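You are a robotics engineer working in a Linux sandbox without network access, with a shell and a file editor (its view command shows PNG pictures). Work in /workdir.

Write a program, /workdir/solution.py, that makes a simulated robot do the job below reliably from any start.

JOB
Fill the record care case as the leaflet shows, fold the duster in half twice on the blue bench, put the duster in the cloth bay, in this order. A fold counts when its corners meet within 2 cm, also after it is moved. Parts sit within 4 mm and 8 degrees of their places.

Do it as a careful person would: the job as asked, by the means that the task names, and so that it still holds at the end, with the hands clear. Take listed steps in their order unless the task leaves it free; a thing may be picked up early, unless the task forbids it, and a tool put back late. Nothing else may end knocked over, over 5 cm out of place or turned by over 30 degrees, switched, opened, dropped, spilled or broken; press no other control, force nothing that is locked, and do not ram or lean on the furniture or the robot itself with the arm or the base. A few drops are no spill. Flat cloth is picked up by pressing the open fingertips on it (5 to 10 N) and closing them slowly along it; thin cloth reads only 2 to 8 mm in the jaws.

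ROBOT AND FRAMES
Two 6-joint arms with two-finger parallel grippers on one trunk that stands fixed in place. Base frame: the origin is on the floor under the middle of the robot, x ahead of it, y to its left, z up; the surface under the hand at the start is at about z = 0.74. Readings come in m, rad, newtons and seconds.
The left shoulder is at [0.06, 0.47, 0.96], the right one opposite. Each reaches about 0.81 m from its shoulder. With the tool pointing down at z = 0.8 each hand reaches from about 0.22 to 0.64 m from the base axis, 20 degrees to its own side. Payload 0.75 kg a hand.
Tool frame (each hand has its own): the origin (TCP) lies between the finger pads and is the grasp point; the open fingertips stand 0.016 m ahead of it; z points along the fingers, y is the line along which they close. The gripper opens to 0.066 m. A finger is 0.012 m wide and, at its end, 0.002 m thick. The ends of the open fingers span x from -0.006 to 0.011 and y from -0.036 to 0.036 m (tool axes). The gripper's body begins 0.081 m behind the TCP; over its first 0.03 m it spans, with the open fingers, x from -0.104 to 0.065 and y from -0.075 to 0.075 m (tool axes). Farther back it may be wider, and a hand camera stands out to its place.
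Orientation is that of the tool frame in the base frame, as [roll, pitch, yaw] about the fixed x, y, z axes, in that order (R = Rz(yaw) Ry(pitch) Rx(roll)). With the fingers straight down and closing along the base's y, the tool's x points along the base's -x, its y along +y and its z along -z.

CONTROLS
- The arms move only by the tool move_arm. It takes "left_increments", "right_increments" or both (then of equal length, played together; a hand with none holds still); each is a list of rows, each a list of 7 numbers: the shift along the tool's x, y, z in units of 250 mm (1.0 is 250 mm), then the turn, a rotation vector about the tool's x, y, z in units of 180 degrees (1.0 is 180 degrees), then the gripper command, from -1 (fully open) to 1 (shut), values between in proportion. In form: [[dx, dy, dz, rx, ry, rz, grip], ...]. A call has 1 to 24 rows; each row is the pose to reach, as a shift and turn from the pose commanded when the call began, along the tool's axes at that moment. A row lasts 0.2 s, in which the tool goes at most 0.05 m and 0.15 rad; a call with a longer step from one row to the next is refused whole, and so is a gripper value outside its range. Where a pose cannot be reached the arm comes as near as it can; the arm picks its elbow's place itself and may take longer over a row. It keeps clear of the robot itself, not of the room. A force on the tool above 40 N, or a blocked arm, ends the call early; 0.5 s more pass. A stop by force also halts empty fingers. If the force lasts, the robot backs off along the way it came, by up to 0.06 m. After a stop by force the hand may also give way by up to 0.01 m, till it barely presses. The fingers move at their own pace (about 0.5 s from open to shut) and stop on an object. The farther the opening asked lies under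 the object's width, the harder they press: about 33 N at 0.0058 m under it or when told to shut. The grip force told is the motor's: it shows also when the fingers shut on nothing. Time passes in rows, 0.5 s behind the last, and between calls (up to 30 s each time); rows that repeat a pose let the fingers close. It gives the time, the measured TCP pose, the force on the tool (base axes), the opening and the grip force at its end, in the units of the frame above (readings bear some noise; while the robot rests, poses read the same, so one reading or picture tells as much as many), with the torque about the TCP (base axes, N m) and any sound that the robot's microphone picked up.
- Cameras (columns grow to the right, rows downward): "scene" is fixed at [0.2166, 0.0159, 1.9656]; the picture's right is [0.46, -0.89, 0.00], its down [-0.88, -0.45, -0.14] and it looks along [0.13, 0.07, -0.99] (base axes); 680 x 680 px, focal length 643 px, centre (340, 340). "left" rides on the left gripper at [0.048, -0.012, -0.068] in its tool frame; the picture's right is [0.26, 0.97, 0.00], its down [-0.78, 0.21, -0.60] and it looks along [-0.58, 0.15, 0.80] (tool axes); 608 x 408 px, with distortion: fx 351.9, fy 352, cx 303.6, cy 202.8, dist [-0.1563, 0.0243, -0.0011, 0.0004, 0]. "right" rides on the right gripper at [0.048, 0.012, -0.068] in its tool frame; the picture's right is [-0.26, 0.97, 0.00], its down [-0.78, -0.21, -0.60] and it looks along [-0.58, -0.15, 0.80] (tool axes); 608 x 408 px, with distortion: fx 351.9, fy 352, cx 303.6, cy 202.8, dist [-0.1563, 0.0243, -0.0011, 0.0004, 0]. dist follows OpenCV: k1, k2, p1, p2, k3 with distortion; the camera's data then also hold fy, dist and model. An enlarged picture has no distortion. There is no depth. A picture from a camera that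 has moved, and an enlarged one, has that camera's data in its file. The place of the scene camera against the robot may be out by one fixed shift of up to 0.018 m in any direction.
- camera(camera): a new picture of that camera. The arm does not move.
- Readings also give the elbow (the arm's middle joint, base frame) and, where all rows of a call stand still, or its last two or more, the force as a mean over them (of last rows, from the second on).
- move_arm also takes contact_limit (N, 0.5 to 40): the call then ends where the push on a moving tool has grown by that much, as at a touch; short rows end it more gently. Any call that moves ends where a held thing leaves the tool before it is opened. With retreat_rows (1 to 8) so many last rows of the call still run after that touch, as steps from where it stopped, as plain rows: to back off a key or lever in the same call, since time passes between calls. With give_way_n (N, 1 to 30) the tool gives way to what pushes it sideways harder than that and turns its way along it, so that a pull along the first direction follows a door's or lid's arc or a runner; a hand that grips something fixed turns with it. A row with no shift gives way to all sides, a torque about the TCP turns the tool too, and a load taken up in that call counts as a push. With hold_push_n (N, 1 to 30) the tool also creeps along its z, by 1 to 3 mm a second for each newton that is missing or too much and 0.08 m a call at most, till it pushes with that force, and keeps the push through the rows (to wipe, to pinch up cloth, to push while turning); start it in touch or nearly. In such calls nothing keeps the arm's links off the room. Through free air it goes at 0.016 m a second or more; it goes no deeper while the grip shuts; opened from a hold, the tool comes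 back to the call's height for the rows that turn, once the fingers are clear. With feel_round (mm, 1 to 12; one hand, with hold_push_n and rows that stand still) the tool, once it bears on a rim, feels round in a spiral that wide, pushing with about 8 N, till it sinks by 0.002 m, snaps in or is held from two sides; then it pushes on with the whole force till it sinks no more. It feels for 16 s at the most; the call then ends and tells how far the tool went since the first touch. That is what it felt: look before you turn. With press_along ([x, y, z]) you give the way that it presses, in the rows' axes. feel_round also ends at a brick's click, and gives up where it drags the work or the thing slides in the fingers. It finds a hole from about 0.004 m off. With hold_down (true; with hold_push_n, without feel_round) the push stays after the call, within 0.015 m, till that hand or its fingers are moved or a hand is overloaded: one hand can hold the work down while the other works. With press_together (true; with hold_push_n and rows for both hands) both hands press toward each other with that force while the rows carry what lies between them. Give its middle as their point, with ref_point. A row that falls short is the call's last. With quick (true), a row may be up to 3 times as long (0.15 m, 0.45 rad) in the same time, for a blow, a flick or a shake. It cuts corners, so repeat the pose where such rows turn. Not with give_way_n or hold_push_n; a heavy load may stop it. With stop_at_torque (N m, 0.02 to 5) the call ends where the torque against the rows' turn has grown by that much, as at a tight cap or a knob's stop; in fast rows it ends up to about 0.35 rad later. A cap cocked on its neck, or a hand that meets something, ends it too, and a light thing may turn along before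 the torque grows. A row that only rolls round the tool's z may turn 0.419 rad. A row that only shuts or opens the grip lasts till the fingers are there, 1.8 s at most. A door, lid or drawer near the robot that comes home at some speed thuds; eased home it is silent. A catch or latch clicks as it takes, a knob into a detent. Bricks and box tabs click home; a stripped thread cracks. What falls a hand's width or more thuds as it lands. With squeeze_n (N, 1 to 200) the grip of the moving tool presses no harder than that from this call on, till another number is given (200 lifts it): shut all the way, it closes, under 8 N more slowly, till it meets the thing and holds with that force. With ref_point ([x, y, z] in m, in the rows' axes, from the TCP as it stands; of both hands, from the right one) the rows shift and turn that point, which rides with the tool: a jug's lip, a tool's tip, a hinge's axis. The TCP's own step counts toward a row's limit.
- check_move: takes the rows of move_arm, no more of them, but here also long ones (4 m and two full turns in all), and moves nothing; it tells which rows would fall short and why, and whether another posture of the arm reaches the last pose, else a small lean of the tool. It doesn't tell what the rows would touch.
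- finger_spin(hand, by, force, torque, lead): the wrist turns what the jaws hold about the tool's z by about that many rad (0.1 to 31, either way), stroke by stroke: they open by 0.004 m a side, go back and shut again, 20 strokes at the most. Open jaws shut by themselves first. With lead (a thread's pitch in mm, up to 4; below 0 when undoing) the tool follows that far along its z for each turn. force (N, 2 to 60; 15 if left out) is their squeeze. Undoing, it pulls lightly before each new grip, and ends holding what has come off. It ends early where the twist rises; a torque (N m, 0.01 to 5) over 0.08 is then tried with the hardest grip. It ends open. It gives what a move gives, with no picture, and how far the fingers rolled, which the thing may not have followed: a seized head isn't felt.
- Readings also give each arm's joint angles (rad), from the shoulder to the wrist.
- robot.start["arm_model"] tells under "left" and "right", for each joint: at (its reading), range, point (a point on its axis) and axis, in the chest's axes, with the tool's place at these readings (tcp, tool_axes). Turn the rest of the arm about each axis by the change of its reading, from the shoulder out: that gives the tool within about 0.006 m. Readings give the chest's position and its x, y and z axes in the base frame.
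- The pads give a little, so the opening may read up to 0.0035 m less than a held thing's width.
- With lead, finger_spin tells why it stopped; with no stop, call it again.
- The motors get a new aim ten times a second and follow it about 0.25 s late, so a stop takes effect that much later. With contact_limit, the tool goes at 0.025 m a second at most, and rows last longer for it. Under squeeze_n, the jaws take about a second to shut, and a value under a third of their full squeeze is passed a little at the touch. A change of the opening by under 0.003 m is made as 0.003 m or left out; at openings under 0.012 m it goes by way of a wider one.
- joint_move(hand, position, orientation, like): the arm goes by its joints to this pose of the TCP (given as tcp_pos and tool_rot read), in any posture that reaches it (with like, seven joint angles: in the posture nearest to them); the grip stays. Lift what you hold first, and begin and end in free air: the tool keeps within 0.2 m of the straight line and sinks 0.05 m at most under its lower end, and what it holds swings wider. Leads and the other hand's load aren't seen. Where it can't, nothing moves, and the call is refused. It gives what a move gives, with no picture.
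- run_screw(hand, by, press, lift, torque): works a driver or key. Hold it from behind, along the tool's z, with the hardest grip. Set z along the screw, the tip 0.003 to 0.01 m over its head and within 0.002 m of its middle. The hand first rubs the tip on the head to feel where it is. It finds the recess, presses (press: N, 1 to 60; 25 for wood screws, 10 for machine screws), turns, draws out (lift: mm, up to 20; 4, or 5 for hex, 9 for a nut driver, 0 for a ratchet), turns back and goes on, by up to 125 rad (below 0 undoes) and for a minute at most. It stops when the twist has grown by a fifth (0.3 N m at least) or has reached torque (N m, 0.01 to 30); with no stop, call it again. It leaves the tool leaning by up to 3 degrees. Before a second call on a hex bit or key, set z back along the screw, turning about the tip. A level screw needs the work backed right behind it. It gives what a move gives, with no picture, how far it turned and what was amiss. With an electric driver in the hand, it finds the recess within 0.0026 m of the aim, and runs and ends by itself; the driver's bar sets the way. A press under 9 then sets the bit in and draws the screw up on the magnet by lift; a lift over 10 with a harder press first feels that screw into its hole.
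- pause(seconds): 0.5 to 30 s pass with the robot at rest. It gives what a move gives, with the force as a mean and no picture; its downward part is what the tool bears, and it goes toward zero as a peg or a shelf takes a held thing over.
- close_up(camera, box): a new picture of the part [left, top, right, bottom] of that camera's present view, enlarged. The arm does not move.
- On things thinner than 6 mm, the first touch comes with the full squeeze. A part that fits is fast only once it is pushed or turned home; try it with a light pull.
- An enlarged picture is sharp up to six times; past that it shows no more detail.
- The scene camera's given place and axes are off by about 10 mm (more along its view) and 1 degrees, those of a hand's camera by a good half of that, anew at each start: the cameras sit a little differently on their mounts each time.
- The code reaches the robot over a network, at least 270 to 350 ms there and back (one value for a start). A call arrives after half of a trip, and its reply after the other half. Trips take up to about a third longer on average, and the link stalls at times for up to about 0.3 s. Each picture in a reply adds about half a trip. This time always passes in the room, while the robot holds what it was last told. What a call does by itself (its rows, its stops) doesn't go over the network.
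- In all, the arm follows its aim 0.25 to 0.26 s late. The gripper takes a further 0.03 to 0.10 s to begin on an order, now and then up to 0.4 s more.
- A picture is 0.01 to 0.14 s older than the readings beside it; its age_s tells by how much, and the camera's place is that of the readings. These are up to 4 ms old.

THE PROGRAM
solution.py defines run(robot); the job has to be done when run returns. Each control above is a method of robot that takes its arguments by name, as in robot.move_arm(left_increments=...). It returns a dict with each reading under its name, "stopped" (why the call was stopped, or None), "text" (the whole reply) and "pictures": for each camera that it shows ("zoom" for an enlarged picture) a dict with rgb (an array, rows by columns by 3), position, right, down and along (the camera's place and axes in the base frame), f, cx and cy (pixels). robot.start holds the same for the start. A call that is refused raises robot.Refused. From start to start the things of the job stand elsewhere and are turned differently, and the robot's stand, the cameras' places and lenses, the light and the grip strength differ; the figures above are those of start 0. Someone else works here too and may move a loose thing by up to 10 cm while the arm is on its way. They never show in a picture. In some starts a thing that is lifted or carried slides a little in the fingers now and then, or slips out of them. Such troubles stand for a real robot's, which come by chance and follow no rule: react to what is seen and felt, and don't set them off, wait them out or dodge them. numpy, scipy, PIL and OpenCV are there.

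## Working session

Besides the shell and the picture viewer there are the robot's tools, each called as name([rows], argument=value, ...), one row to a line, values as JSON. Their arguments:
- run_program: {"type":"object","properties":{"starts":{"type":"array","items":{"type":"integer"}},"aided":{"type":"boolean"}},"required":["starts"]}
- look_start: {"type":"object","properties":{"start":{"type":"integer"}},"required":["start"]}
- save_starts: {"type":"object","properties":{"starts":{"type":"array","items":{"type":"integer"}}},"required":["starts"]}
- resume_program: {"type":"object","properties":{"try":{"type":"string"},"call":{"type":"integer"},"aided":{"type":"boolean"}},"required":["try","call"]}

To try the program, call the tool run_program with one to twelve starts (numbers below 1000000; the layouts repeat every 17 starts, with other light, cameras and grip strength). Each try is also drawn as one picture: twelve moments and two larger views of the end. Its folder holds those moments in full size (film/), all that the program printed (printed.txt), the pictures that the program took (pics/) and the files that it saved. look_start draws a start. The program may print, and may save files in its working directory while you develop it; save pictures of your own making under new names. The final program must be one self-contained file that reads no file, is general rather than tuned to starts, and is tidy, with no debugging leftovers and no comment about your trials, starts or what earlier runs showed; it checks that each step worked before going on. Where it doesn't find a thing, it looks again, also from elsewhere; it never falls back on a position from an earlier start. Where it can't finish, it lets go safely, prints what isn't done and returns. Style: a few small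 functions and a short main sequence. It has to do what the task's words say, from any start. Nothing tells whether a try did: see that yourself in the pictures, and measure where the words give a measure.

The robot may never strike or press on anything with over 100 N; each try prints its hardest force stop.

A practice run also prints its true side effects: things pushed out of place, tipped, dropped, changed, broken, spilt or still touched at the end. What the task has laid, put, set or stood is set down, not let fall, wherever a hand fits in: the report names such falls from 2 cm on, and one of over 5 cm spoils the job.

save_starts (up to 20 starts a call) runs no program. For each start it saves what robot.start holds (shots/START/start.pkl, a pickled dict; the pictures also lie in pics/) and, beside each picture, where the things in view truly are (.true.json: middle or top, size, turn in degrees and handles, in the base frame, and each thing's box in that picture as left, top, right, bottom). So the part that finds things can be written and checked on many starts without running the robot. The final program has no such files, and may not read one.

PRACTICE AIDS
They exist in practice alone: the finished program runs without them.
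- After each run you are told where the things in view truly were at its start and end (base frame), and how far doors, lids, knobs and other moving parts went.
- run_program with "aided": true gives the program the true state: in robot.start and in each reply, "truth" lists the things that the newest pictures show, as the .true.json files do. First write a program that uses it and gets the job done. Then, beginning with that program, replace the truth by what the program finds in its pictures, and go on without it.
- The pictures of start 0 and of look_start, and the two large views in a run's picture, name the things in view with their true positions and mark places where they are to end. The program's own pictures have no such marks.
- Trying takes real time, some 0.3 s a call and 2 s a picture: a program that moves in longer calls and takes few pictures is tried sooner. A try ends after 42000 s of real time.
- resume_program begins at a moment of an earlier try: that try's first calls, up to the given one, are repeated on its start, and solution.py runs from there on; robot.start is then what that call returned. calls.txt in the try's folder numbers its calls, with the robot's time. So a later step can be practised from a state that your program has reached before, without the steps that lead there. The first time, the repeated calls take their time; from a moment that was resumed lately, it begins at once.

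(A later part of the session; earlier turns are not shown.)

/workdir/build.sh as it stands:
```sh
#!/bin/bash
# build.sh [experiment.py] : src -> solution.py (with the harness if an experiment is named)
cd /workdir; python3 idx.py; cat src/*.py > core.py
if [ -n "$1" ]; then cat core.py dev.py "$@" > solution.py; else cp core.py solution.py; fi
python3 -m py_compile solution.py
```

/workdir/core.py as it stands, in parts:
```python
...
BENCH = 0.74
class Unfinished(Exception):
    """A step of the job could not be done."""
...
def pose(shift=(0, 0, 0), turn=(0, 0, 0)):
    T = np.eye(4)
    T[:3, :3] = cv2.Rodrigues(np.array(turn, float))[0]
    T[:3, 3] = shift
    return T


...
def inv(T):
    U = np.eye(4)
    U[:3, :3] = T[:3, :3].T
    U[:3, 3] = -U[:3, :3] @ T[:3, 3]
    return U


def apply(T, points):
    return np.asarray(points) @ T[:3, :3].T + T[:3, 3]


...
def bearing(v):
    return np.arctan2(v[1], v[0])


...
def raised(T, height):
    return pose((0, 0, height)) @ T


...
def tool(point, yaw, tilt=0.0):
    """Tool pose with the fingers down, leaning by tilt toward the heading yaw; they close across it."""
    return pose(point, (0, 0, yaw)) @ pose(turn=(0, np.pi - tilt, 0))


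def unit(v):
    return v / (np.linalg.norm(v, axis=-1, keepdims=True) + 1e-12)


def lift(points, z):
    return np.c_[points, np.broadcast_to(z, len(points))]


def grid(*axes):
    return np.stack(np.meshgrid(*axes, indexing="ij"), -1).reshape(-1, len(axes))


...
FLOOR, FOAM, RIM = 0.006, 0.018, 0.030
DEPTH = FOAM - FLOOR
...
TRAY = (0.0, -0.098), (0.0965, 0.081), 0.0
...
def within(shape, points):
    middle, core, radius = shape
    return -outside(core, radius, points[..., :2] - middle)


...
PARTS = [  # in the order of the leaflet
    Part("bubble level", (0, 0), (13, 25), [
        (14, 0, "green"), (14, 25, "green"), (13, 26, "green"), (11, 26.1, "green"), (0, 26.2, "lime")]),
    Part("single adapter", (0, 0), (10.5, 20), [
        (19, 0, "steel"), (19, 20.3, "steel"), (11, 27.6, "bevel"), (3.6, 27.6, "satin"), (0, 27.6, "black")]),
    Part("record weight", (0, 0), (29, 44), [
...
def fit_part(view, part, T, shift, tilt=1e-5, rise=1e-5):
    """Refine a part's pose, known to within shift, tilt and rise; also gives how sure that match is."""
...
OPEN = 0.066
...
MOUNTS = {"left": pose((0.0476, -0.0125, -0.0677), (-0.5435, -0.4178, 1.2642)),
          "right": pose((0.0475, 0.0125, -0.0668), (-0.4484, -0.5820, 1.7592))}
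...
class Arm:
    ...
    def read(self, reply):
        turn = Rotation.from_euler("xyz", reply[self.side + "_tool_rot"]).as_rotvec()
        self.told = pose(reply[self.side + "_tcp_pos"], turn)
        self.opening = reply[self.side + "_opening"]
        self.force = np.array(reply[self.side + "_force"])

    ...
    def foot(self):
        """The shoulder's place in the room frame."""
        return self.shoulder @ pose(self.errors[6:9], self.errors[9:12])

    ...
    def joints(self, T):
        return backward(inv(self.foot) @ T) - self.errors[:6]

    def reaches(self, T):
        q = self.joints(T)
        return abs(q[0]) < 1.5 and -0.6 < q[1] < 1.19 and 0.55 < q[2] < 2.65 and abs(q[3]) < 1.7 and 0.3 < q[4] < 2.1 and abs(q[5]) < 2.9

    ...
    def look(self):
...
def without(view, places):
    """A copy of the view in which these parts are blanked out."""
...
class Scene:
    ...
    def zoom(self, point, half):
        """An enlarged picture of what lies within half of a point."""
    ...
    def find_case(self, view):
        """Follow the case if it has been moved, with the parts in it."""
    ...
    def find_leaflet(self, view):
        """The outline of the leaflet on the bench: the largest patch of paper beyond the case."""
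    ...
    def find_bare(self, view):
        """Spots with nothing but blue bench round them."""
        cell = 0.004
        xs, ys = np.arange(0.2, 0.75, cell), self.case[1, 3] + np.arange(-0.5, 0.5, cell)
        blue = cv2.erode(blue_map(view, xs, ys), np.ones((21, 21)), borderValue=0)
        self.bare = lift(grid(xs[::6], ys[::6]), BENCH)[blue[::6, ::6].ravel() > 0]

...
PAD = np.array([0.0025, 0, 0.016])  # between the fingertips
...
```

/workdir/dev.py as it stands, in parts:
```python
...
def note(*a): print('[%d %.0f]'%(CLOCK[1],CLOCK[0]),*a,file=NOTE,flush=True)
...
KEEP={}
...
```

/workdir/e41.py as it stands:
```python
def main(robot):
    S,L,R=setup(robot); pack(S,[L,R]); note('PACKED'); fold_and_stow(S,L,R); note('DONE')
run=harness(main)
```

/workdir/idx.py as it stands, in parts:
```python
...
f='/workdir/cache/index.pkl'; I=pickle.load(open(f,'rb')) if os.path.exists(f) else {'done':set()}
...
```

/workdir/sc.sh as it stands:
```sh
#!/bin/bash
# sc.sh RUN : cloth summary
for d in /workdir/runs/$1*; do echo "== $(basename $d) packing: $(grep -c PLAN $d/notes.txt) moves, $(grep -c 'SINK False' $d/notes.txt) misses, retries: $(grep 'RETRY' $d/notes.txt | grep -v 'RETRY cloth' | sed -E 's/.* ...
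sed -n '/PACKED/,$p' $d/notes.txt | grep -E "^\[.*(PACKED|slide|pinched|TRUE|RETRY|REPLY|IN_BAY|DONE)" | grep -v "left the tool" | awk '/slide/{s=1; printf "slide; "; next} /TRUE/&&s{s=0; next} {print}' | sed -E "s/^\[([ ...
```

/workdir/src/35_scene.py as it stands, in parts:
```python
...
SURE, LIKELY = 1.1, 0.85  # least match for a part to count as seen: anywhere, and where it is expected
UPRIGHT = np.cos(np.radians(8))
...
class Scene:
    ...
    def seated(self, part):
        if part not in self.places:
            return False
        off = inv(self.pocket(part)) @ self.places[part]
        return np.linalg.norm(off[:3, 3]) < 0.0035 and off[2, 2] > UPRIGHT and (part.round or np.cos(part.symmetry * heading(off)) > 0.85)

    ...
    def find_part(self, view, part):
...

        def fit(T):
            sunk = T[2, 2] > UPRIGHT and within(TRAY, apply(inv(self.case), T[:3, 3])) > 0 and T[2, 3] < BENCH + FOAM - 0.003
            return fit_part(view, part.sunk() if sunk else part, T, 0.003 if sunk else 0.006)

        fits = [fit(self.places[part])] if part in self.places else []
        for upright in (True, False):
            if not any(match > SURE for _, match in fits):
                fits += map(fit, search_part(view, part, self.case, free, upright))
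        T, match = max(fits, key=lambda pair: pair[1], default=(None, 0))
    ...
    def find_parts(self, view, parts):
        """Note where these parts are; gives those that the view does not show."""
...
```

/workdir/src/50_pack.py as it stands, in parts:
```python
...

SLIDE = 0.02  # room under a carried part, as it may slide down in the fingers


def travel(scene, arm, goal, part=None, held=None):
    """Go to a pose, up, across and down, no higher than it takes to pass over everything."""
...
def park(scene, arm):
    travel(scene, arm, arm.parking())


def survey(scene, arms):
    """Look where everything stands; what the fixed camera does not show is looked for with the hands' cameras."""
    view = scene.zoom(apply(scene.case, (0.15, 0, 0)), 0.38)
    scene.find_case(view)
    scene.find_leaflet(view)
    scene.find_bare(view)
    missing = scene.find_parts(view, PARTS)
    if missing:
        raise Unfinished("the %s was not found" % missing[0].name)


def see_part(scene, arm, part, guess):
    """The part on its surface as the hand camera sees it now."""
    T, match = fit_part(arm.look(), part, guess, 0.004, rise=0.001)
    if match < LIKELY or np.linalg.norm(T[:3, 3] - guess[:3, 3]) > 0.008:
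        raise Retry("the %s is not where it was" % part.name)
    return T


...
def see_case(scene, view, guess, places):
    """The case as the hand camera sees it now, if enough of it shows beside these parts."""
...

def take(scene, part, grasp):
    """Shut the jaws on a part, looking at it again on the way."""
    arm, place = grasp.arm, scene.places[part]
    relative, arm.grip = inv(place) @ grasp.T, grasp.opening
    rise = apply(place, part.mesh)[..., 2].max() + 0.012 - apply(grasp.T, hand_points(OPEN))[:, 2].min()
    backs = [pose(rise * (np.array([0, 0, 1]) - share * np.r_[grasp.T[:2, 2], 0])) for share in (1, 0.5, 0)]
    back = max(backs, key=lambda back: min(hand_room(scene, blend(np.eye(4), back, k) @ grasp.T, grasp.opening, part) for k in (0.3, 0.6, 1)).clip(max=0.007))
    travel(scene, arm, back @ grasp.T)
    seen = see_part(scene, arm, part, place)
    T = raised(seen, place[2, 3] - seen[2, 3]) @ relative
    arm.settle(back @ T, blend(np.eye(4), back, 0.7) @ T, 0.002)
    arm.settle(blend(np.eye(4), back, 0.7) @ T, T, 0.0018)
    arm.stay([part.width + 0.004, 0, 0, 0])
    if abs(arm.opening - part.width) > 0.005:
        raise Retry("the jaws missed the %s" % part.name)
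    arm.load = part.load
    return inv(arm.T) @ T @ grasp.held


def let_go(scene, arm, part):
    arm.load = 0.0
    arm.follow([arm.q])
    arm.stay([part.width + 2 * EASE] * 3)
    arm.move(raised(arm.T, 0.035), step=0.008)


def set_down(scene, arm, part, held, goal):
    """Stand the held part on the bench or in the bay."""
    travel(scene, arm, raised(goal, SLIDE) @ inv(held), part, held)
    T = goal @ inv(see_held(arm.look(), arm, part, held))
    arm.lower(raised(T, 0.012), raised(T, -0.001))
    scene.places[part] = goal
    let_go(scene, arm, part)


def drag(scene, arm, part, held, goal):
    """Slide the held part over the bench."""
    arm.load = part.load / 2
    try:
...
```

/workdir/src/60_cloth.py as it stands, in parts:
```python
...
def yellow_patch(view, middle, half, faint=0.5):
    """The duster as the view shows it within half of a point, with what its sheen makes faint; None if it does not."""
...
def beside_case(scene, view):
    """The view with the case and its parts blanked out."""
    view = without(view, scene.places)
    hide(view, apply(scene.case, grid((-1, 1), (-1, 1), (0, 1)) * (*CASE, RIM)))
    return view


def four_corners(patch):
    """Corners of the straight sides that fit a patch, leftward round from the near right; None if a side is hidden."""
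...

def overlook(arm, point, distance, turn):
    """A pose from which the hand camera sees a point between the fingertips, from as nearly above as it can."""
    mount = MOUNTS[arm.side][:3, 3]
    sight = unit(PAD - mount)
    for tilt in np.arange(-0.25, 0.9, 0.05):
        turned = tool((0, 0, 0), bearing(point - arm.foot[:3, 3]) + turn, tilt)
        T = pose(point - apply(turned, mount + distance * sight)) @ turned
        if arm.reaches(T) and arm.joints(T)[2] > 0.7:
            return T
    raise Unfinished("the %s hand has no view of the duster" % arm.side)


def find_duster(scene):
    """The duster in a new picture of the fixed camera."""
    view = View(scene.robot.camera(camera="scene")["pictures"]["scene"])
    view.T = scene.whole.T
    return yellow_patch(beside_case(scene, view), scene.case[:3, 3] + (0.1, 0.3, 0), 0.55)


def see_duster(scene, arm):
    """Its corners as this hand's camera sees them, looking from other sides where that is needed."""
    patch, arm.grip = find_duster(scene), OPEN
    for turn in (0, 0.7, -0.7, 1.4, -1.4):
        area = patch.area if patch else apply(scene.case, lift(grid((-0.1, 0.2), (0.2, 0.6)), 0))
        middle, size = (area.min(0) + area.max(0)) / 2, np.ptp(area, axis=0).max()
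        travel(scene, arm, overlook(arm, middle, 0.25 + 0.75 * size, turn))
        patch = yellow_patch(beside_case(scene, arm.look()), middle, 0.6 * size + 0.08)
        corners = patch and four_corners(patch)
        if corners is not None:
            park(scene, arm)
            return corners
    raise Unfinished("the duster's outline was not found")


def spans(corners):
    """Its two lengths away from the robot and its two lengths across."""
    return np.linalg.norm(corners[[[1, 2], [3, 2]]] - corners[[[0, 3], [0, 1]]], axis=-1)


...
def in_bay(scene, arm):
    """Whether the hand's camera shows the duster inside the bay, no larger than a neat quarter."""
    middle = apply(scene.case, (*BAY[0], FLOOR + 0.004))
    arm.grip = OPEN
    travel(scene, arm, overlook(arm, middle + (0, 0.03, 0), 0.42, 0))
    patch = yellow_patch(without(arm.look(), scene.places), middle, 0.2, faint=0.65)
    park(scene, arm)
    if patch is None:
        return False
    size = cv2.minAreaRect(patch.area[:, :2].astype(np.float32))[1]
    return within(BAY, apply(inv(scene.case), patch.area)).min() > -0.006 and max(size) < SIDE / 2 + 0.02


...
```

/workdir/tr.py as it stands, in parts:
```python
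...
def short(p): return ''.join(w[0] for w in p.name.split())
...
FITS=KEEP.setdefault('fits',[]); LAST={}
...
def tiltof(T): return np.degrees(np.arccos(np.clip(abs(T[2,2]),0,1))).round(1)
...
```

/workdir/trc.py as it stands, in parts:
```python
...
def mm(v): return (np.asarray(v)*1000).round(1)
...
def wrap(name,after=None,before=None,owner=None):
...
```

View /workdir/v/a.png

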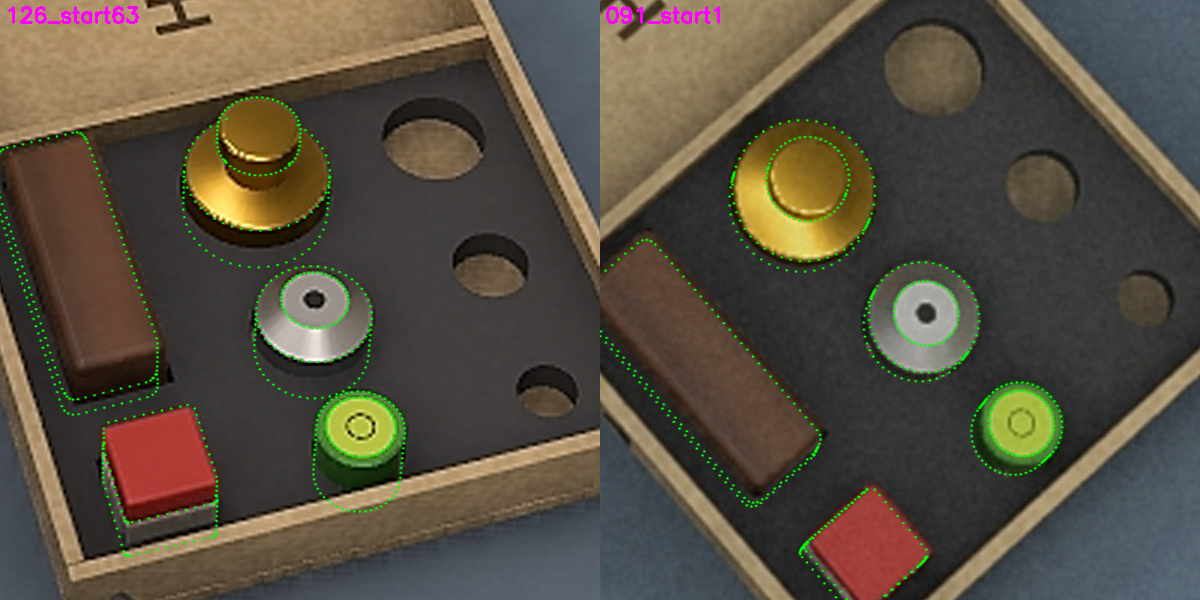

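```bash
cd /workdir && cp -r src bak/src_126 && python3 - <<'E'
import re
def sub(f,a,b,n=1):
    s=open(f).read(); assert a in s,(f,a); open(f,'w').write(s.replace(a,b,n))
# scene: seated parts are only checked for being there
sub('src/35_scene.py','''        def fit(T):
            sunk = T[2, 2] > UPRIGHT and within(TRAY, apply(inv(self.case), T[:3, 3])) > 0 and T[2, 3] < BENCH + FOAM - 0.003
            return fit_part(view, part.sunk() if sunk else part, T, 0.003 if sunk else 0.006)

        fits = [fit(self.places[part])] if part in self.places else []
''','''        def fit(T):
            sunk = T[2, 2] > 0.9 and within(TRAY, apply(inv(self.case), T[:3, 3])) > 0 and T[2, 3] < BENCH + FOAM - 0.003
            return fit_part(view, part.sunk() if sunk else part, T, 0.001 if sunk else 0.006)

        if self.seated(part) and fit(self.places[part])[1] > LIKELY:
            return self.places[part]
        fits = [fit(self.places[part])] if part in self.places else []
''')
sub('src/50_pack.py','''def take(scene, part, grasp):''','''def see_seated(view, part, home):
    """A part that was let go in its pocket: there, unless it clearly stands higher or askew."""
    settled = fit_part(view, part.sunk(), home, 0.001, 0.02, rise=0.0005)
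    perches = [fit_part(view, part.sunk(), raised(home, z), 0.002, 0.1, rise=0.002) for z in (0.004, 0.008, DEPTH)]
    perched = max(perches, key=lambda fit: fit[1])
    return perched[0] if perched[1] > settled[1] + 0.15 else home


def take(scene, part, grasp):''')
sub('src/50_pack.py','''            scene.places[part] = goal
            return let_go(scene, arm, part)
''','''            scene.places[part] = goal
            let_go(scene, arm, part)
            view = arm.look()
            case = see_case(scene, view, case, {other: case @ T for other, T in {**others, part: local}.items()})
            scene.places[part] = scene.case @ inv(case) @ see_seated(view, part, case @ local)
            return
''')
# overlook moves to the arms
s=open('src/60_cloth.py').read()
i=s.index('def overlook('); j=s.index('def find_duster(')
open('src/60_cloth.py','w').write(s[:i]+s[j:])
sub('src/50_pack.py','''def survey(scene, arms):''','''def look_at(scene, arm, point, distance, turns):
    """Views of a point with the hand camera, from as nearly above as it can get, with the hand turned these ways."""
    mount, arm.grip = MOUNTS[arm.side][:3, 3], OPEN
    sight = mount + distance * unit(PAD - mount)
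    for turn in turns:
        hands = [tool((0, 0, 0), bearing(point - arm.foot[:3, 3]) + turn, tilt) for tilt in np.arange(-0.25, 0.9, 0.05)]
        poses = [pose(point - apply(hand, sight)) @ hand for hand in hands]
        for T in [T for T in poses if arm.reaches(T) and arm.joints(T)[2] > 0.7][:1]:
            travel(scene, arm, T)
            yield arm.look()


def survey(scene, arms):''')
sub('src/50_pack.py','''    missing = scene.find_parts(view, PARTS)
    if missing:
''','''    missing = scene.find_parts(view, PARTS)
    for arm, spot in zip(arms[::-1] * 2, [(0.15, -0.2, 0), (0.2, 0.15, 0), (0.2, 0, 0), (0, 0, 0)]):
        if missing:
            for view in look_at(scene, arm, apply(scene.case, spot), 0.45, (0, 0.7, -0.7)):
                missing = scene.find_parts(view, missing)
                if not missing:
                    break
            park(scene, arm)
    if missing:
''')
E
grep -n "overlook" src/*.py
```

```text
src/60_cloth.py:66:        travel(scene, arm, overlook(arm, middle, 0.25 + 0.75 * size, turn))
src/60_cloth.py:273:        travel(scene, arm, overlook(arm, guess + 0.01 * inward, 0.18, turn))
src/60_cloth.py:301:    travel(scene, arm, overlook(arm, middle + (0, 0.03, 0), 0.42, 0))
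```

```bash
cd /workdir && python3 - <<'E'
def sub(f,a,b,n=1):
    s=open(f).read(); assert a in s,(f,a); open(f,'w').write(s.replace(a,b,n))
def between(f,a,b,new):
    s=open(f).read(); i=s.index(a); j=s.index(b,i); open(f,'w').write(s[:i]+new+s[j:])
between('src/50_pack.py','def look_at(','def see_part(','''def look_at(scene, arm, point, distance, turn):
    """A view of a point between the open fingertips, from as nearly above as the hand gets; None if it cannot."""
    mount, arm.grip = MOUNTS[arm.side][:3, 3], OPEN
    for tilt in np.arange(-0.25, 0.9, 0.05):
        turned = tool((0, 0, 0), bearing(point - arm.foot[:3, 3]) + turn, tilt)
        T = pose(point - apply(turned, mount + distance * unit(PAD - mount))) @ turned
        if arm.reaches(T) and arm.joints(T)[2] > 0.7:
            travel(scene, arm, T)
            return arm.look()
    return None


def survey(scene, arms):
    """Look where everything stands; what the fixed camera does not show is looked for with the hands' cameras."""
    middle = apply(scene.case, (0.15, 0, 0))
    view = scene.zoom(middle, 0.38)
    scene.find_case(view)
    scene.find_leaflet(view)
    scene.find_bare(view)
    missing = scene.find_parts(view, PARTS)
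    for turn, arm in product(TURNS, arms):
        if missing and (view := look_at(scene, arm, middle, 0.42, turn)):
            missing = scene.find_parts(view, missing)
            park(scene, arm)
    if missing:
        raise Unfinished("the %s was not found" % missing[0].name)


''')
sub('src/50_pack.py','''may slide down in the fingers
''','''may slide down in the fingers
TURNS = (0, 0.7, -0.7, 1.4, -1.4)  # of the hand, to look from other sides
''')
between('src/60_cloth.py','def see_duster(','def spans(','''def see_duster(scene, arm):
    """Its corners as this hand's camera sees them, looking from other sides where that is needed."""
    patch = find_duster(scene)
    for turn in TURNS:
        area = patch.area if patch else apply(scene.case, lift(grid((-0.1, 0.2), (0.2, 0.6)), 0))
        middle, size = (area.min(0) + area.max(0)) / 2, np.ptp(area, axis=0).max()
        if view := look_at(scene, arm, middle, 0.25 + 0.75 * size, turn):
            patch = yellow_patch(beside_case(scene, view), middle, 0.6 * size + 0.08)
            if patch and (corners := four_corners(patch)) is not None:
                park(scene, arm)
                return corners
    raise Unfinished("the duster's outline was not found")


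''')
sub('src/60_cloth.py','''        travel(scene, arm, overlook(arm, guess + 0.01 * inward, 0.18, turn))
        view = arm.look()
        patch = yellow_patch(beside_case(scene, view), guess + 0.03 * inward, 0.07)
''','''        view = look_at(scene, arm, guess + 0.01 * inward, 0.18, turn)
        patch = view and yellow_patch(beside_case(scene, view), guess + 0.03 * inward, 0.07)
''')
sub('src/60_cloth.py','''    arm.grip = OPEN
    travel(scene, arm, overlook(arm, middle + (0, 0.03, 0), 0.42, 0))
    patch = yellow_patch(without(arm.look(), scene.places), middle, 0.2, faint=0.65)
''','''    view = look_at(scene, arm, middle + (0, 0.03, 0), 0.42, 0)
    patch = view and yellow_patch(without(view, scene.places), middle, 0.2, faint=0.65)
''')
sub('src/60_cloth.py','.min() > -0.006 and max(size)','.min() > -0.012 and max(size)')
E
cat >> tr.py <<'E'
def _ss(r,view,part,home):
    s=fit_part(view,part.sunk(),home,0.001,0.02,rise=0.0005); ps=[fit_part(view,part.sunk(),raised(home,z),0.002,0.1,rise=0.002) for z in (0.004,0.008,DEPTH)]; p=max(ps,key=lambda f:f[1])
    FITS.append((view.n,part.name,r)); KEEP.setdefault('seated',[]).append((view.n,part.name,home))
    note('SEATED',short(part),r is home,'m %.2f'%s[1],mm((s[0]-home)[:3,3]),'perch %.2f'%p[1],mm((p[0]-home)[:3,3]),tiltof(p[0]))
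wrap('see_seated',_ss)
E
./build.sh tr.py trc.py e41.py && echo ok
```

```text
ok
```

run_program(starts=[66,67,68,69,70,71,72,73,74,75,76,77], aided=true)

```text
start 66: the simulator could not run this start; take another

start 67: the program ran to its end; ended at 1025 s after 377 calls; force stops 0; side effects: none; picture: runs/127_start67/film.png
truly, at the start (base frame, m): wash bottle middle [0.649, -0.145, 0.788], turned -81.0 degrees; stylus fluid bottle middle [0.598, -0.219, 0.771], turned -103.0 degrees; stylus brush middle [0.595, -0.339, 0.761], turned -55.0 degrees; record weight middle [0.63, -0.061, 0.762], turned -107.0 degrees; single adapter middle [0.55, -0.142, 0.754], turned -84.0 degrees; bubble level middle [0.562, -0.269, 0.753], turned -77.0 degrees; record brush middle [0.574, 0.05, 0.755], turned -65.0 degrees; spare stylus pod middle [0.635, -0.287, 0.756], turned -115.0 degrees; duster middle [0.47, 0.271, 0.742], its own corners [[0.301, 0.39, 0.741], [0.341, 0.115, 0.741], [0.637, 0.146, 0.741], [0.594, 0.438, 0.741]], 98% lying open; blue bench top [0.625, 0.1, 0.74], turned -90.0 degrees; cloth bay top [0.4, -0.071, 0.746], turned -90.0 degrees; record care case middle [0.4, -0.155, 0.755], turned -90.0 degrees
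truly, at the end (base frame, m): wash bottle middle [0.466, -0.201, 0.794], turned -21.0 degrees; stylus fluid bottle middle [0.466, -0.256, 0.777], turned -118.0 degrees; stylus brush middle [0.466, -0.308, 0.767], turned 34.0 degrees; record weight middle [0.401, -0.203, 0.768], turned -63.0 degrees; single adapter middle [0.4, -0.265, 0.76], turned -25.0 degrees; bubble level middle [0.399, -0.314, 0.759], turned -17.0 degrees; record brush middle [0.334, -0.224, 0.761], turned -90.0 degrees; spare stylus pod middle [0.335, -0.309, 0.762], turned 90.0 degrees; duster middle [0.378, -0.057, 0.752], its own corners [[0.437, 0.024, 0.757], [0.417, 0.021, 0.765], [0.416, 0.024, 0.767], [0.42, 0.024, 0.765]], 25% lying open; blue bench top [0.625, 0.1, 0.74], turned -90.0 degrees; cloth bay top [0.4, -0.071, 0.746], turned -90.0 degrees

start 68: the program ran to its end; ended at 861 s after 330 calls; force stops 0; side effects: none; picture: runs/127_start68/film.png
truly, at the start (base frame, m): wash bottle middle [0.678, -0.133, 0.788], turned -106.0 degrees; stylus fluid bottle middle [0.601, -0.178, 0.771], turned -86.0 degrees; stylus brush middle [0.559, -0.227, 0.761], turned -109.0 degrees; record weight middle [0.553, -0.098, 0.762], turned -86.0 degrees; single adapter middle [0.544, -0.159, 0.754], turned -90.0 degrees; bubble level middle [0.65, -0.189, 0.753], turned -57.0 degrees; record brush middle [0.554, 0.023, 0.755], turned -112.0 degrees; spare stylus pod middle [0.63, -0.328, 0.756], turned -48.0 degrees; duster middle [0.47, 0.271, 0.742], its own corners [[0.301, 0.39, 0.741], [0.341, 0.115, 0.741], [0.637, 0.146, 0.741], [0.594, 0.438, 0.741]], 98% lying open; blue bench top [0.625, 0.1, 0.74], turned -90.0 degrees; cloth bay top [0.4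, -0.071, 0.746], turned -90.0 degrees; record care case middle [0.4, -0.155, 0.755], turned -90.0 degrees
truly, at the end (base frame, m): wash bottle middle [0.466, -0.202, 0.794], turned -137.0 degrees; stylus fluid bottle middle [0.466, -0.257, 0.777], turned -117.0 degrees; stylus brush middle [0.466, -0.309, 0.767], turned -33.0 degrees; record weight middle [0.4, -0.204, 0.768], turned -86.0 degrees; single adapter middle [0.4, -0.264, 0.76], turned -30.0 degrees; bubble level middle [0.401, -0.312, 0.759], turned 169.0 degrees; record brush middle [0.334, -0.224, 0.761], turned -90.0 degrees; spare stylus pod middle [0.335, -0.309, 0.762], turned -180.0 degrees; duster middle [0.429, 0.136, 0.741], its own corners [[0.579, 0.204, 0.742], [0.281, 0.208, 0.741], [0.281, 0.209, 0.741], [0.58, 0.201, 0.741]], 52% lying open; blue bench top [0.625, 0.1, 0.74], turned -90.0 degrees; cloth bay top [0.4, -0.071, 0.746], turned -90.0 degrees
<run_path>.Unfinished: there is no room for the hand at the duster

start 69: the program ran to its end; ended at 62 s after 27 calls; force stops 0; side effects: none; picture: runs/127_start69/film.png
truly, at the start (base frame, m): wash bottle middle [0.651, -0.145, 0.788], turned -109.0 degrees; stylus fluid bottle middle [0.596, -0.24, 0.771], turned -86.0 degrees; stylus brush middle [0.539, -0.373, 0.761], turned -102.0 degrees; record weight middle [0.619, -0.073, 0.762], turned -94.0 degrees; single adapter middle [0.542, -0.129, 0.754], turned -108.0 degrees; bubble level middle [0.643, -0.209, 0.753], turned -93.0 degrees; record brush middle [0.581, 0.018, 0.755], turned -45.0 degrees; spare stylus pod middle [0.547, -0.258, 0.756], turned -78.0 degrees; duster middle [0.47, 0.271, 0.742], its own corners [[0.301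, 0.39, 0.741], [0.341, 0.115, 0.741], [0.637, 0.146, 0.741], [0.594, 0.438, 0.741]], 98% lying open; blue bench top [0.625, 0.1, 0.74], turned -90.0 degrees; cloth bay top [0.4, -0.071, 0.746], turned -90.0 degrees
truly, at the end (base frame, m): wash bottle middle [0.651, -0.145, 0.788], turned -109.0 degrees; stylus fluid bottle middle [0.596, -0.24, 0.771], turned -86.0 degrees; stylus brush middle [0.539, -0.373, 0.761], turned -102.0 degrees; record weight middle [0.619, -0.073, 0.762], turned -94.0 degrees; single adapter middle [0.542, -0.129, 0.754], turned -108.0 degrees; bubble level middle [0.643, -0.209, 0.753], turned -93.0 degrees; record brush middle [0.581, 0.018, 0.755], turned -45.0 degrees; spare stylus pod middle [0.547, -0.258, 0.756], turned -78.0 degrees; duster middle [0.47, 0.271, 0.742], its own corners [[0.301, 0.39, 0.741], [0.341, 0.115, 0.741], [0.637, 0.146, 0.741], [0.594, 0.438, 0.741]], 98% lying open; blue bench top [0.625, 0.1, 0.74], turned -90.0 degrees; cloth bay top [0.4, -0.071, 0.746], turned -90.0 degrees; record care case middle [0.4, -0.155, 0.755], turned -90.0 degrees
<run_path>.Retry: out of reach

start 70: the program ran to its end; ended at 1205 s after 458 calls; force stops 0; side effects: none; picture: runs/127_start70/film.png
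truly, at the start (base frame, m): wash bottle middle [0.595, -0.103, 0.788], turned -98.0 degrees; stylus fluid bottle middle [0.651, -0.128, 0.771], turned -69.0 degrees; stylus brush middle [0.581, -0.349, 0.761], turned -61.0 degrees; record weight middle [0.64, -0.028, 0.762], turned -97.0 degrees; single adapter middle [0.561, -0.18, 0.754], turned -74.0 degrees; bubble level middle [0.638, -0.187, 0.753], turned -108.0 degrees; record brush middle [0.568, 0.007, 0.755], turned -88.0 degrees; spare stylus pod middle [0.586, -0.261, 0.756], turned -70.0 degrees; duster middle [0.47, 0.271, 0.742], its own corners [[0.301, 0.39, 0.741], [0.341, 0.115, 0.741], [0.637, 0.146, 0.741], [0.594, 0.438, 0.741]], 98% lying open; blue bench top [0.625, 0.1, 0.74], turned -90.0 degrees; cloth bay top [0.4, -0.071, 0.746], turned -90.0 degrees; record care case middle [0.4, -0.155, 0.755], turned -90.0 degrees
truly, at the end (base frame, m): wash bottle middle [0.467, -0.201, 0.794], turned -98.0 degrees; stylus fluid bottle middle [0.467, -0.256, 0.777], turned -129.0 degrees; stylus brush middle [0.466, -0.309, 0.767], turned 58.0 degrees; record weight middle [0.401, -0.203, 0.768], turned -82.0 degrees; single adapter middle [0.4, -0.264, 0.76], turned -14.0 degrees; bubble level middle [0.402, -0.312, 0.759], turned 134.0 degrees; record brush middle [0.336, -0.225, 0.761], turned -90.0 degrees; spare stylus pod middle [0.335, -0.308, 0.762], turned 0.0 degrees; duster middle [0.394, -0.068, 0.749], its own corners [[0.468, 0.0, 0.747], [0.453, 0.008, 0.75], [0.454, 0.011, 0.749], [0.468, 0.002, 0.748]], 26% lying open; blue bench top [0.625, 0.1, 0.74], turned -90.0 degrees; cloth bay top [0.401, -0.07, 0.746], turned -90.0 degrees

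start 71: the program ran to its end; ended at 1252 s after 458 calls; force stops 0; side effects: none; picture: runs/127_start71/film.png
truly, at the start (base frame, m): wash bottle middle [0.613, -0.144, 0.788], turned -91.0 degrees; stylus fluid bottle middle [0.612, -0.245, 0.771], turned -79.0 degrees; stylus brush middle [0.549, -0.333, 0.761], turned -105.0 degrees; record weight middle [0.571, -0.071, 0.762], turned -89.0 degrees; single adapter middle [0.557, -0.194, 0.754], turned -79.0 degrees; bubble level middle [0.56, -0.271, 0.753], turned -114.0 degrees; record brush middle [0.599, 0.037, 0.755], turned -92.0 degrees; spare stylus pod middle [0.618, -0.326, 0.756], turned -89.0 degrees; duster middle [0.47, 0.271, 0.742], its own corners [[0.301, 0.39, 0.741], [0.341, 0.115, 0.741], [0.637, 0.146, 0.741], [0.594, 0.438, 0.741]], 98% lying open; blue bench top [0.625, 0.1, 0.74], turned -90.0 degrees; cloth bay top [0.4, -0.071, 0.746], turned -90.0 degrees
truly, at the end (base frame, m): wash bottle middle [0.465, -0.201, 0.794], turned -44.0 degrees; stylus fluid bottle middle [0.466, -0.257, 0.777], turned -78.0 degrees; stylus brush middle [0.467, -0.309, 0.767], turned -14.0 degrees; record weight middle [0.4, -0.204, 0.768], turned -42.0 degrees; single adapter middle [0.4, -0.263, 0.76], turned 12.0 degrees; bubble level middle [0.4, -0.314, 0.759], turned -24.0 degrees; record brush middle [0.334, -0.225, 0.761], turned 90.0 degrees; spare stylus pod middle [0.333, -0.309, 0.762], turned 0.0 degrees; duster middle [0.411, -0.081, 0.751], its own corners [[0.496, -0.03, 0.755], [0.481, -0.018, 0.751], [0.482, -0.019, 0.75], [0.493, -0.027, 0.754]], 27% lying open; blue bench top [0.625, 0.1, 0.74], turned -90.0 degrees; cloth bay top [0.4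, -0.071, 0.746], turned -90.0 degrees

start 72: the simulator could not run this start; take another

start 73: the simulator could not run this start; take another

start 74: the program ran to its end; ended at 1124 s after 425 calls; force stops 0; side effects: none; picture: runs/127_start74/film.png
truly, at the start (base frame, m): wash bottle middle [0.654, -0.119, 0.788], turned -104.0 degrees; stylus fluid bottle middle [0.691, -0.204, 0.771], turned -108.0 degrees; stylus brush middle [0.551, -0.305, 0.761], turned -102.0 degrees; record weight middle [0.633, -0.049, 0.762], turned -87.0 degrees; single adapter middle [0.566, -0.147, 0.754], turned -69.0 degrees; bubble level middle [0.608, -0.239, 0.753], turned -111.0 degrees; record brush middle [0.545, -0.042, 0.755], turned -100.0 degrees; spare stylus pod middle [0.548, -0.225, 0.756], turned -54.0 degrees; duster middle [0.47, 0.271, 0.742], its own corners [[0.301, 0.39, 0.741], [0.341, 0.115, 0.741], [0.637, 0.146, 0.741], [0.594, 0.438, 0.741]], 98% lying open; blue bench top [0.625, 0.1, 0.74], turned -90.0 degrees; cloth bay top [0.4, -0.071, 0.746], turned -90.0 degrees; record care case middle [0.4, -0.155, 0.755], turned -90.0 degrees
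truly, at the end (base frame, m): wash bottle middle [0.466, -0.2, 0.794], turned -165.0 degrees; stylus fluid bottle middle [0.466, -0.256, 0.777], turned -168.0 degrees; stylus brush middle [0.467, -0.308, 0.767], turned -9.0 degrees; record weight middle [0.401, -0.204, 0.768], turned -56.0 degrees; single adapter middle [0.4, -0.265, 0.76], turned -24.0 degrees; bubble level middle [0.4, -0.313, 0.759], turned -5.0 degrees; record brush middle [0.335, -0.225, 0.761], turned 90.0 degrees; spare stylus pod middle [0.335, -0.31, 0.762], turned 0.0 degrees; duster middle [0.41, -0.079, 0.751], its own corners [[0.495, -0.024, 0.747], [0.478, -0.013, 0.75], [0.479, -0.015, 0.749], [0.492, -0.022, 0.747]], 26% lying open; blue bench top [0.625, 0.1, 0.74], turned -90.0 degrees; cloth bay top [0.4, -0.071, 0.746], turned -90.0 degrees

start 75: the program ran to its end; ended at 1017 s after 386 calls; force stops 0; side effects: none; picture: runs/127_start75/film.png
truly, at the start (base frame, m): wash bottle middle [0.683, -0.301, 0.788], turned -70.0 degrees; stylus fluid bottle middle [0.623, -0.301, 0.771], turned -59.0 degrees; stylus brush middle [0.65, -0.492, 0.761], turned -99.0 degrees; record weight middle [0.635, -0.212, 0.762], turned -78.0 degrees; single adapter middle [0.541, -0.311, 0.754], turned -95.0 degrees; bubble level middle [0.613, -0.451, 0.753], turned -89.0 degrees; record brush middle [0.543, -0.22, 0.755], turned -88.0 degrees; spare stylus pod middle [0.684, -0.413, 0.756], turned -61.0 degrees; duster middle [0.47, 0.071, 0.742], its own corners [[0.301, 0.19, 0.741], [0.341, -0.085, 0.741], [0.637, -0.054, 0.741], [0.594, 0.238, 0.741]], 98% lying open; blue bench top [0.625, -0.1, 0.74], turned -90.0 degrees; cloth bay top [0.4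, -0.271, 0.746], turned -90.0 degrees; record care case middle [0.4, -0.355, 0.755], turned -90.0 degrees
truly, at the end (base frame, m): wash bottle middle [0.465, -0.4, 0.794], turned -129.0 degrees; stylus fluid bottle middle [0.467, -0.457, 0.777], turned -102.0 degrees; stylus brush middle [0.466, -0.508, 0.767], turned 172.0 degrees; record weight middle [0.4, -0.405, 0.768], turned 13.0 degrees; single adapter middle [0.4, -0.463, 0.76], turned -156.0 degrees; bubble level middle [0.401, -0.512, 0.759], turned -149.0 degrees; record brush middle [0.334, -0.424, 0.761], turned -90.0 degrees; spare stylus pod middle [0.335, -0.509, 0.762], turned 0.0 degrees; duster middle [0.407, -0.279, 0.751], its own corners [[0.479, -0.211, 0.747], [0.468, -0.205, 0.75], [0.472, -0.205, 0.749], [0.476, -0.21, 0.747]], 27% lying open; blue bench top [0.625, -0.1, 0.74], turned -90.0 degrees; cloth bay top [0.4, -0.271, 0.746], turned -90.0 degrees; record care case middle [0.4, -0.355, 0.755], turned -90.0 degrees

start 76: the program ran to its end; ended at 876 s after 335 calls; force stops 0; side effects: none; picture: runs/127_start76/film.png
truly, at the start (base frame, m): wash bottle middle [0.616, -0.141, 0.788], turned -70.0 degrees; stylus fluid bottle middle [0.6, -0.244, 0.771], turned -57.0 degrees; stylus brush middle [0.507, -0.371, 0.761], turned -93.0 degrees; record weight middle [0.55, -0.088, 0.762], turned -85.0 degrees; single adapter middle [0.551, -0.167, 0.754], turned -82.0 degrees; bubble level middle [0.548, -0.248, 0.753], turned -85.0 degrees; record brush middle [0.567, 0.009, 0.755], turned -91.0 degrees; spare stylus pod middle [0.62, -0.322, 0.756], turned -108.0 degrees; duster middle [0.47, 0.271, 0.742], its own corners [[0.301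, 0.39, 0.741], [0.341, 0.115, 0.741], [0.637, 0.146, 0.741], [0.594, 0.439, 0.741]], 98% lying open; blue bench top [0.625, 0.1, 0.74], turned -90.0 degrees; cloth bay top [0.4, -0.071, 0.746], turned -90.0 degrees; record care case middle [0.4, -0.155, 0.755], turned -90.0 degrees
truly, at the end (base frame, m): wash bottle middle [0.465, -0.2, 0.794], turned -97.0 degrees; stylus fluid bottle middle [0.467, -0.256, 0.777], turned -60.0 degrees; stylus brush middle [0.466, -0.308, 0.767], turned 57.0 degrees; record weight middle [0.4, -0.204, 0.768], turned -39.0 degrees; single adapter middle [0.401, -0.263, 0.76], turned -36.0 degrees; bubble level middle [0.4, -0.313, 0.759], turned 3.0 degrees; record brush middle [0.334, -0.225, 0.761], turned 90.0 degrees; spare stylus pod middle [0.335, -0.309, 0.762], turned 90.0 degrees; duster middle [0.432, 0.136, 0.741], its own corners [[0.582, 0.205, 0.742], [0.284, 0.208, 0.742], [0.284, 0.209, 0.741], [0.583, 0.202, 0.741]], 52% lying open; blue bench top [0.625, 0.1, 0.74], turned -90.0 degrees; cloth bay top [0.4, -0.071, 0.746], turned -90.0 degrees; record care case middle [0.4, -0.155, 0.755], turned -90.0 degrees; leaflet middle [0.765, -0.087, 0.873], turned -93.0 degrees
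<run_path>.Unfinished: the duster's outline was not found

start 77: the program ran to its end; ended at 504 s after 195 calls; force stops 0; side effects: none; picture: runs/127_start77/film.png
truly, at the start (base frame, m): wash bottle middle [0.633, -0.164, 0.788], turned -69.0 degrees; stylus fluid bottle middle [0.695, -0.207, 0.771], turned -76.0 degrees; stylus brush middle [0.576, -0.209, 0.761], turned -60.0 degrees; record weight middle [0.642, -0.058, 0.762], turned -104.0 degrees; single adapter middle [0.543, -0.126, 0.754], turned -114.0 degrees; bubble level middle [0.549, -0.278, 0.753], turned -62.0 degrees; record brush middle [0.564, 0.064, 0.755], turned -78.0 degrees; spare stylus pod middle [0.644, -0.343, 0.756], turned -113.0 degrees; duster middle [0.47, 0.271, 0.742], its own corners [[0.301, 0.39, 0.741], [0.341, 0.115, 0.741], [0.637, 0.146, 0.741], [0.594, 0.438, 0.741]], 98% lying open; blue bench top [0.625, 0.1, 0.74], turned -90.0 degrees; cloth bay top [0.4, -0.071, 0.746], turned -90.0 degrees
truly, at the end (base frame, m): wash bottle middle [0.633, -0.164, 0.788], turned -69.0 degrees; stylus fluid bottle middle [0.695, -0.207, 0.771], turned -76.0 degrees; stylus brush middle [0.576, -0.209, 0.761], turned -60.0 degrees; record weight middle [0.397, -0.203, 0.768], turned -42.0 degrees; single adapter middle [0.398, -0.264, 0.76], turned -53.0 degrees; bubble level middle [0.396, -0.313, 0.759], turned 30.0 degrees; record brush middle [0.332, -0.224, 0.761], turned -90.0 degrees; spare stylus pod middle [0.331, -0.308, 0.762], turned 180.0 degrees; duster middle [0.47, 0.271, 0.742], its own corners [[0.301, 0.39, 0.741], [0.341, 0.115, 0.741], [0.637, 0.146, 0.741], [0.594, 0.438, 0.741]], 98% lying open; blue bench top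 [0.625, 0.1, 0.74], turned -90.0 degrees; cloth bay top [0.398, -0.071, 0.746], turned -90.0 degrees
<run_path>.Unfinished: the record brush is out of reach
```

```bash
cd /workdir; ./sc.sh 127 | cut -c1-700
```

```text
== 127_start66 packing: 12 moves, 0 misses, retries: rw 'the record weight is not where it was');
249 PACKED;slide; ;
== 127_start67 packing: 10 moves, 0 misses, retries: 
228 PACKED;slide; [270 707] pinched [r 1.7 l 1.8];286 released [299 299 1 1 298 298] top 0.751;315 pinched [r 1.7 l 3.1];330 released [7 8 7 2 2 2] top 0.759;361 pinched [r 2.2];371 released [22 23 19 4 4 4] top 0.777;377 END [22 23 19 4 4 4] top 0.777;377 IN_BAY True;377 DONE;
== 127_start68 packing: 12 moves, 1 misses, retries: bl 'the bubble level is not where it was');
257 PACKED;slide; [302 777] pinched [r 1.6 l 2.0];318 released [298 298 3 1 299 299] top 0.747;
<run_path>.Unfinished: there is no room for the hand at the duster
== 127_start69 packing: 0 moves, 0 misses, retries: 

<run_path>.Retry: out of reach
== 127_start70 packing: 12 moves, 6 misses, retries: 
304 PACKED;slide; [346 897] pinched [r 1.6 l 1.8];362 released [297 299 2 4 295 297] top 0.753;393 pinched [r 1.6 l 3.0];408 released [7 7 3 4 5 6] top 0.758;442 pinched [r 2.3];452 released [17 18 2 3 16 17] top 0.77;458 END [17 18 2 3 16 17] top 0.77;458 IN_BAY True;458 DONE;
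== 127_start71 packing: 12 moves, 8 misses, retries: ssp 'the spare stylus pod does not go in');ssp 'the spare stylus pod is not where it was');
299 PACKED;slide; [345 930] pinched [r 1.9 l 1.8];361 released [298 299 1 2 298 299] top 0.749;394 pinched [r 2.4 l 4.3];410 released [4 3 2 2 4 3] top 0.753;442 pinched [r 2.6];452 released [20 18 4 2 15 14] top 0.763;458 END [20 18 4 2 15 14] top 0.763;458 IN_BAY True;458 DONE;
== 127_start72 packing: 12 moves, 0 misses, retries: 
261 PACKED;slide; ;
== 127_start73 packing: 10 moves, 1 misses, retries: 
242 PACKED;slide; ;
== 127_start74 packing: 12 moves, 3 misses, retries: bl 'the bubble level is not where it was');
267 PACKED;slide; [311 808] pinched [r 1.6 l 1.8];327 released [298 299 3 2 297 298] top 0.751;361 pinched [r 2.2 l 3.1];377 released [3 1 1 2 2 2] top 0.751;409 pinched [r 2.6];419 released [20 18 4 2 17 15] top 0.766;425 END [20 18 4 2 17 15] top 0.766;425 IN_BAY True;425 DONE;
== 127_start75 packing: 10 moves, 5 misses, retries: sa 'the single adapter is not where it was');
235 PACKED;slide; [276 719] pinched [r 1.8 l 1.8];292 released [298 300 3 4 296 298] top 0.753;322 pinched [r 1.8 l 2.9];337 released [10 13 4 2 13 15] top 0.768;369 pinched [r 2.1];380 released [13 9 3 4 10 7] top 0.764;386 END [13 9 3 4 10 7] top 0.764;386 IN_BAY True;386 DONE;
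== 127_start76 packing: 10 moves, 4 misses, retries: 
260 PACKED;slide; [307 794] pinched [r 2.0 l 2.0];323 released [298 298 3 1 299 299] top 0.749;
<run_path>.Unfinished: the duster's outline was not found
== 127_start77 packing: 7 moves, 5 misses, retries: 

<run_path>.Unfinished: the record brush is out of reach
```

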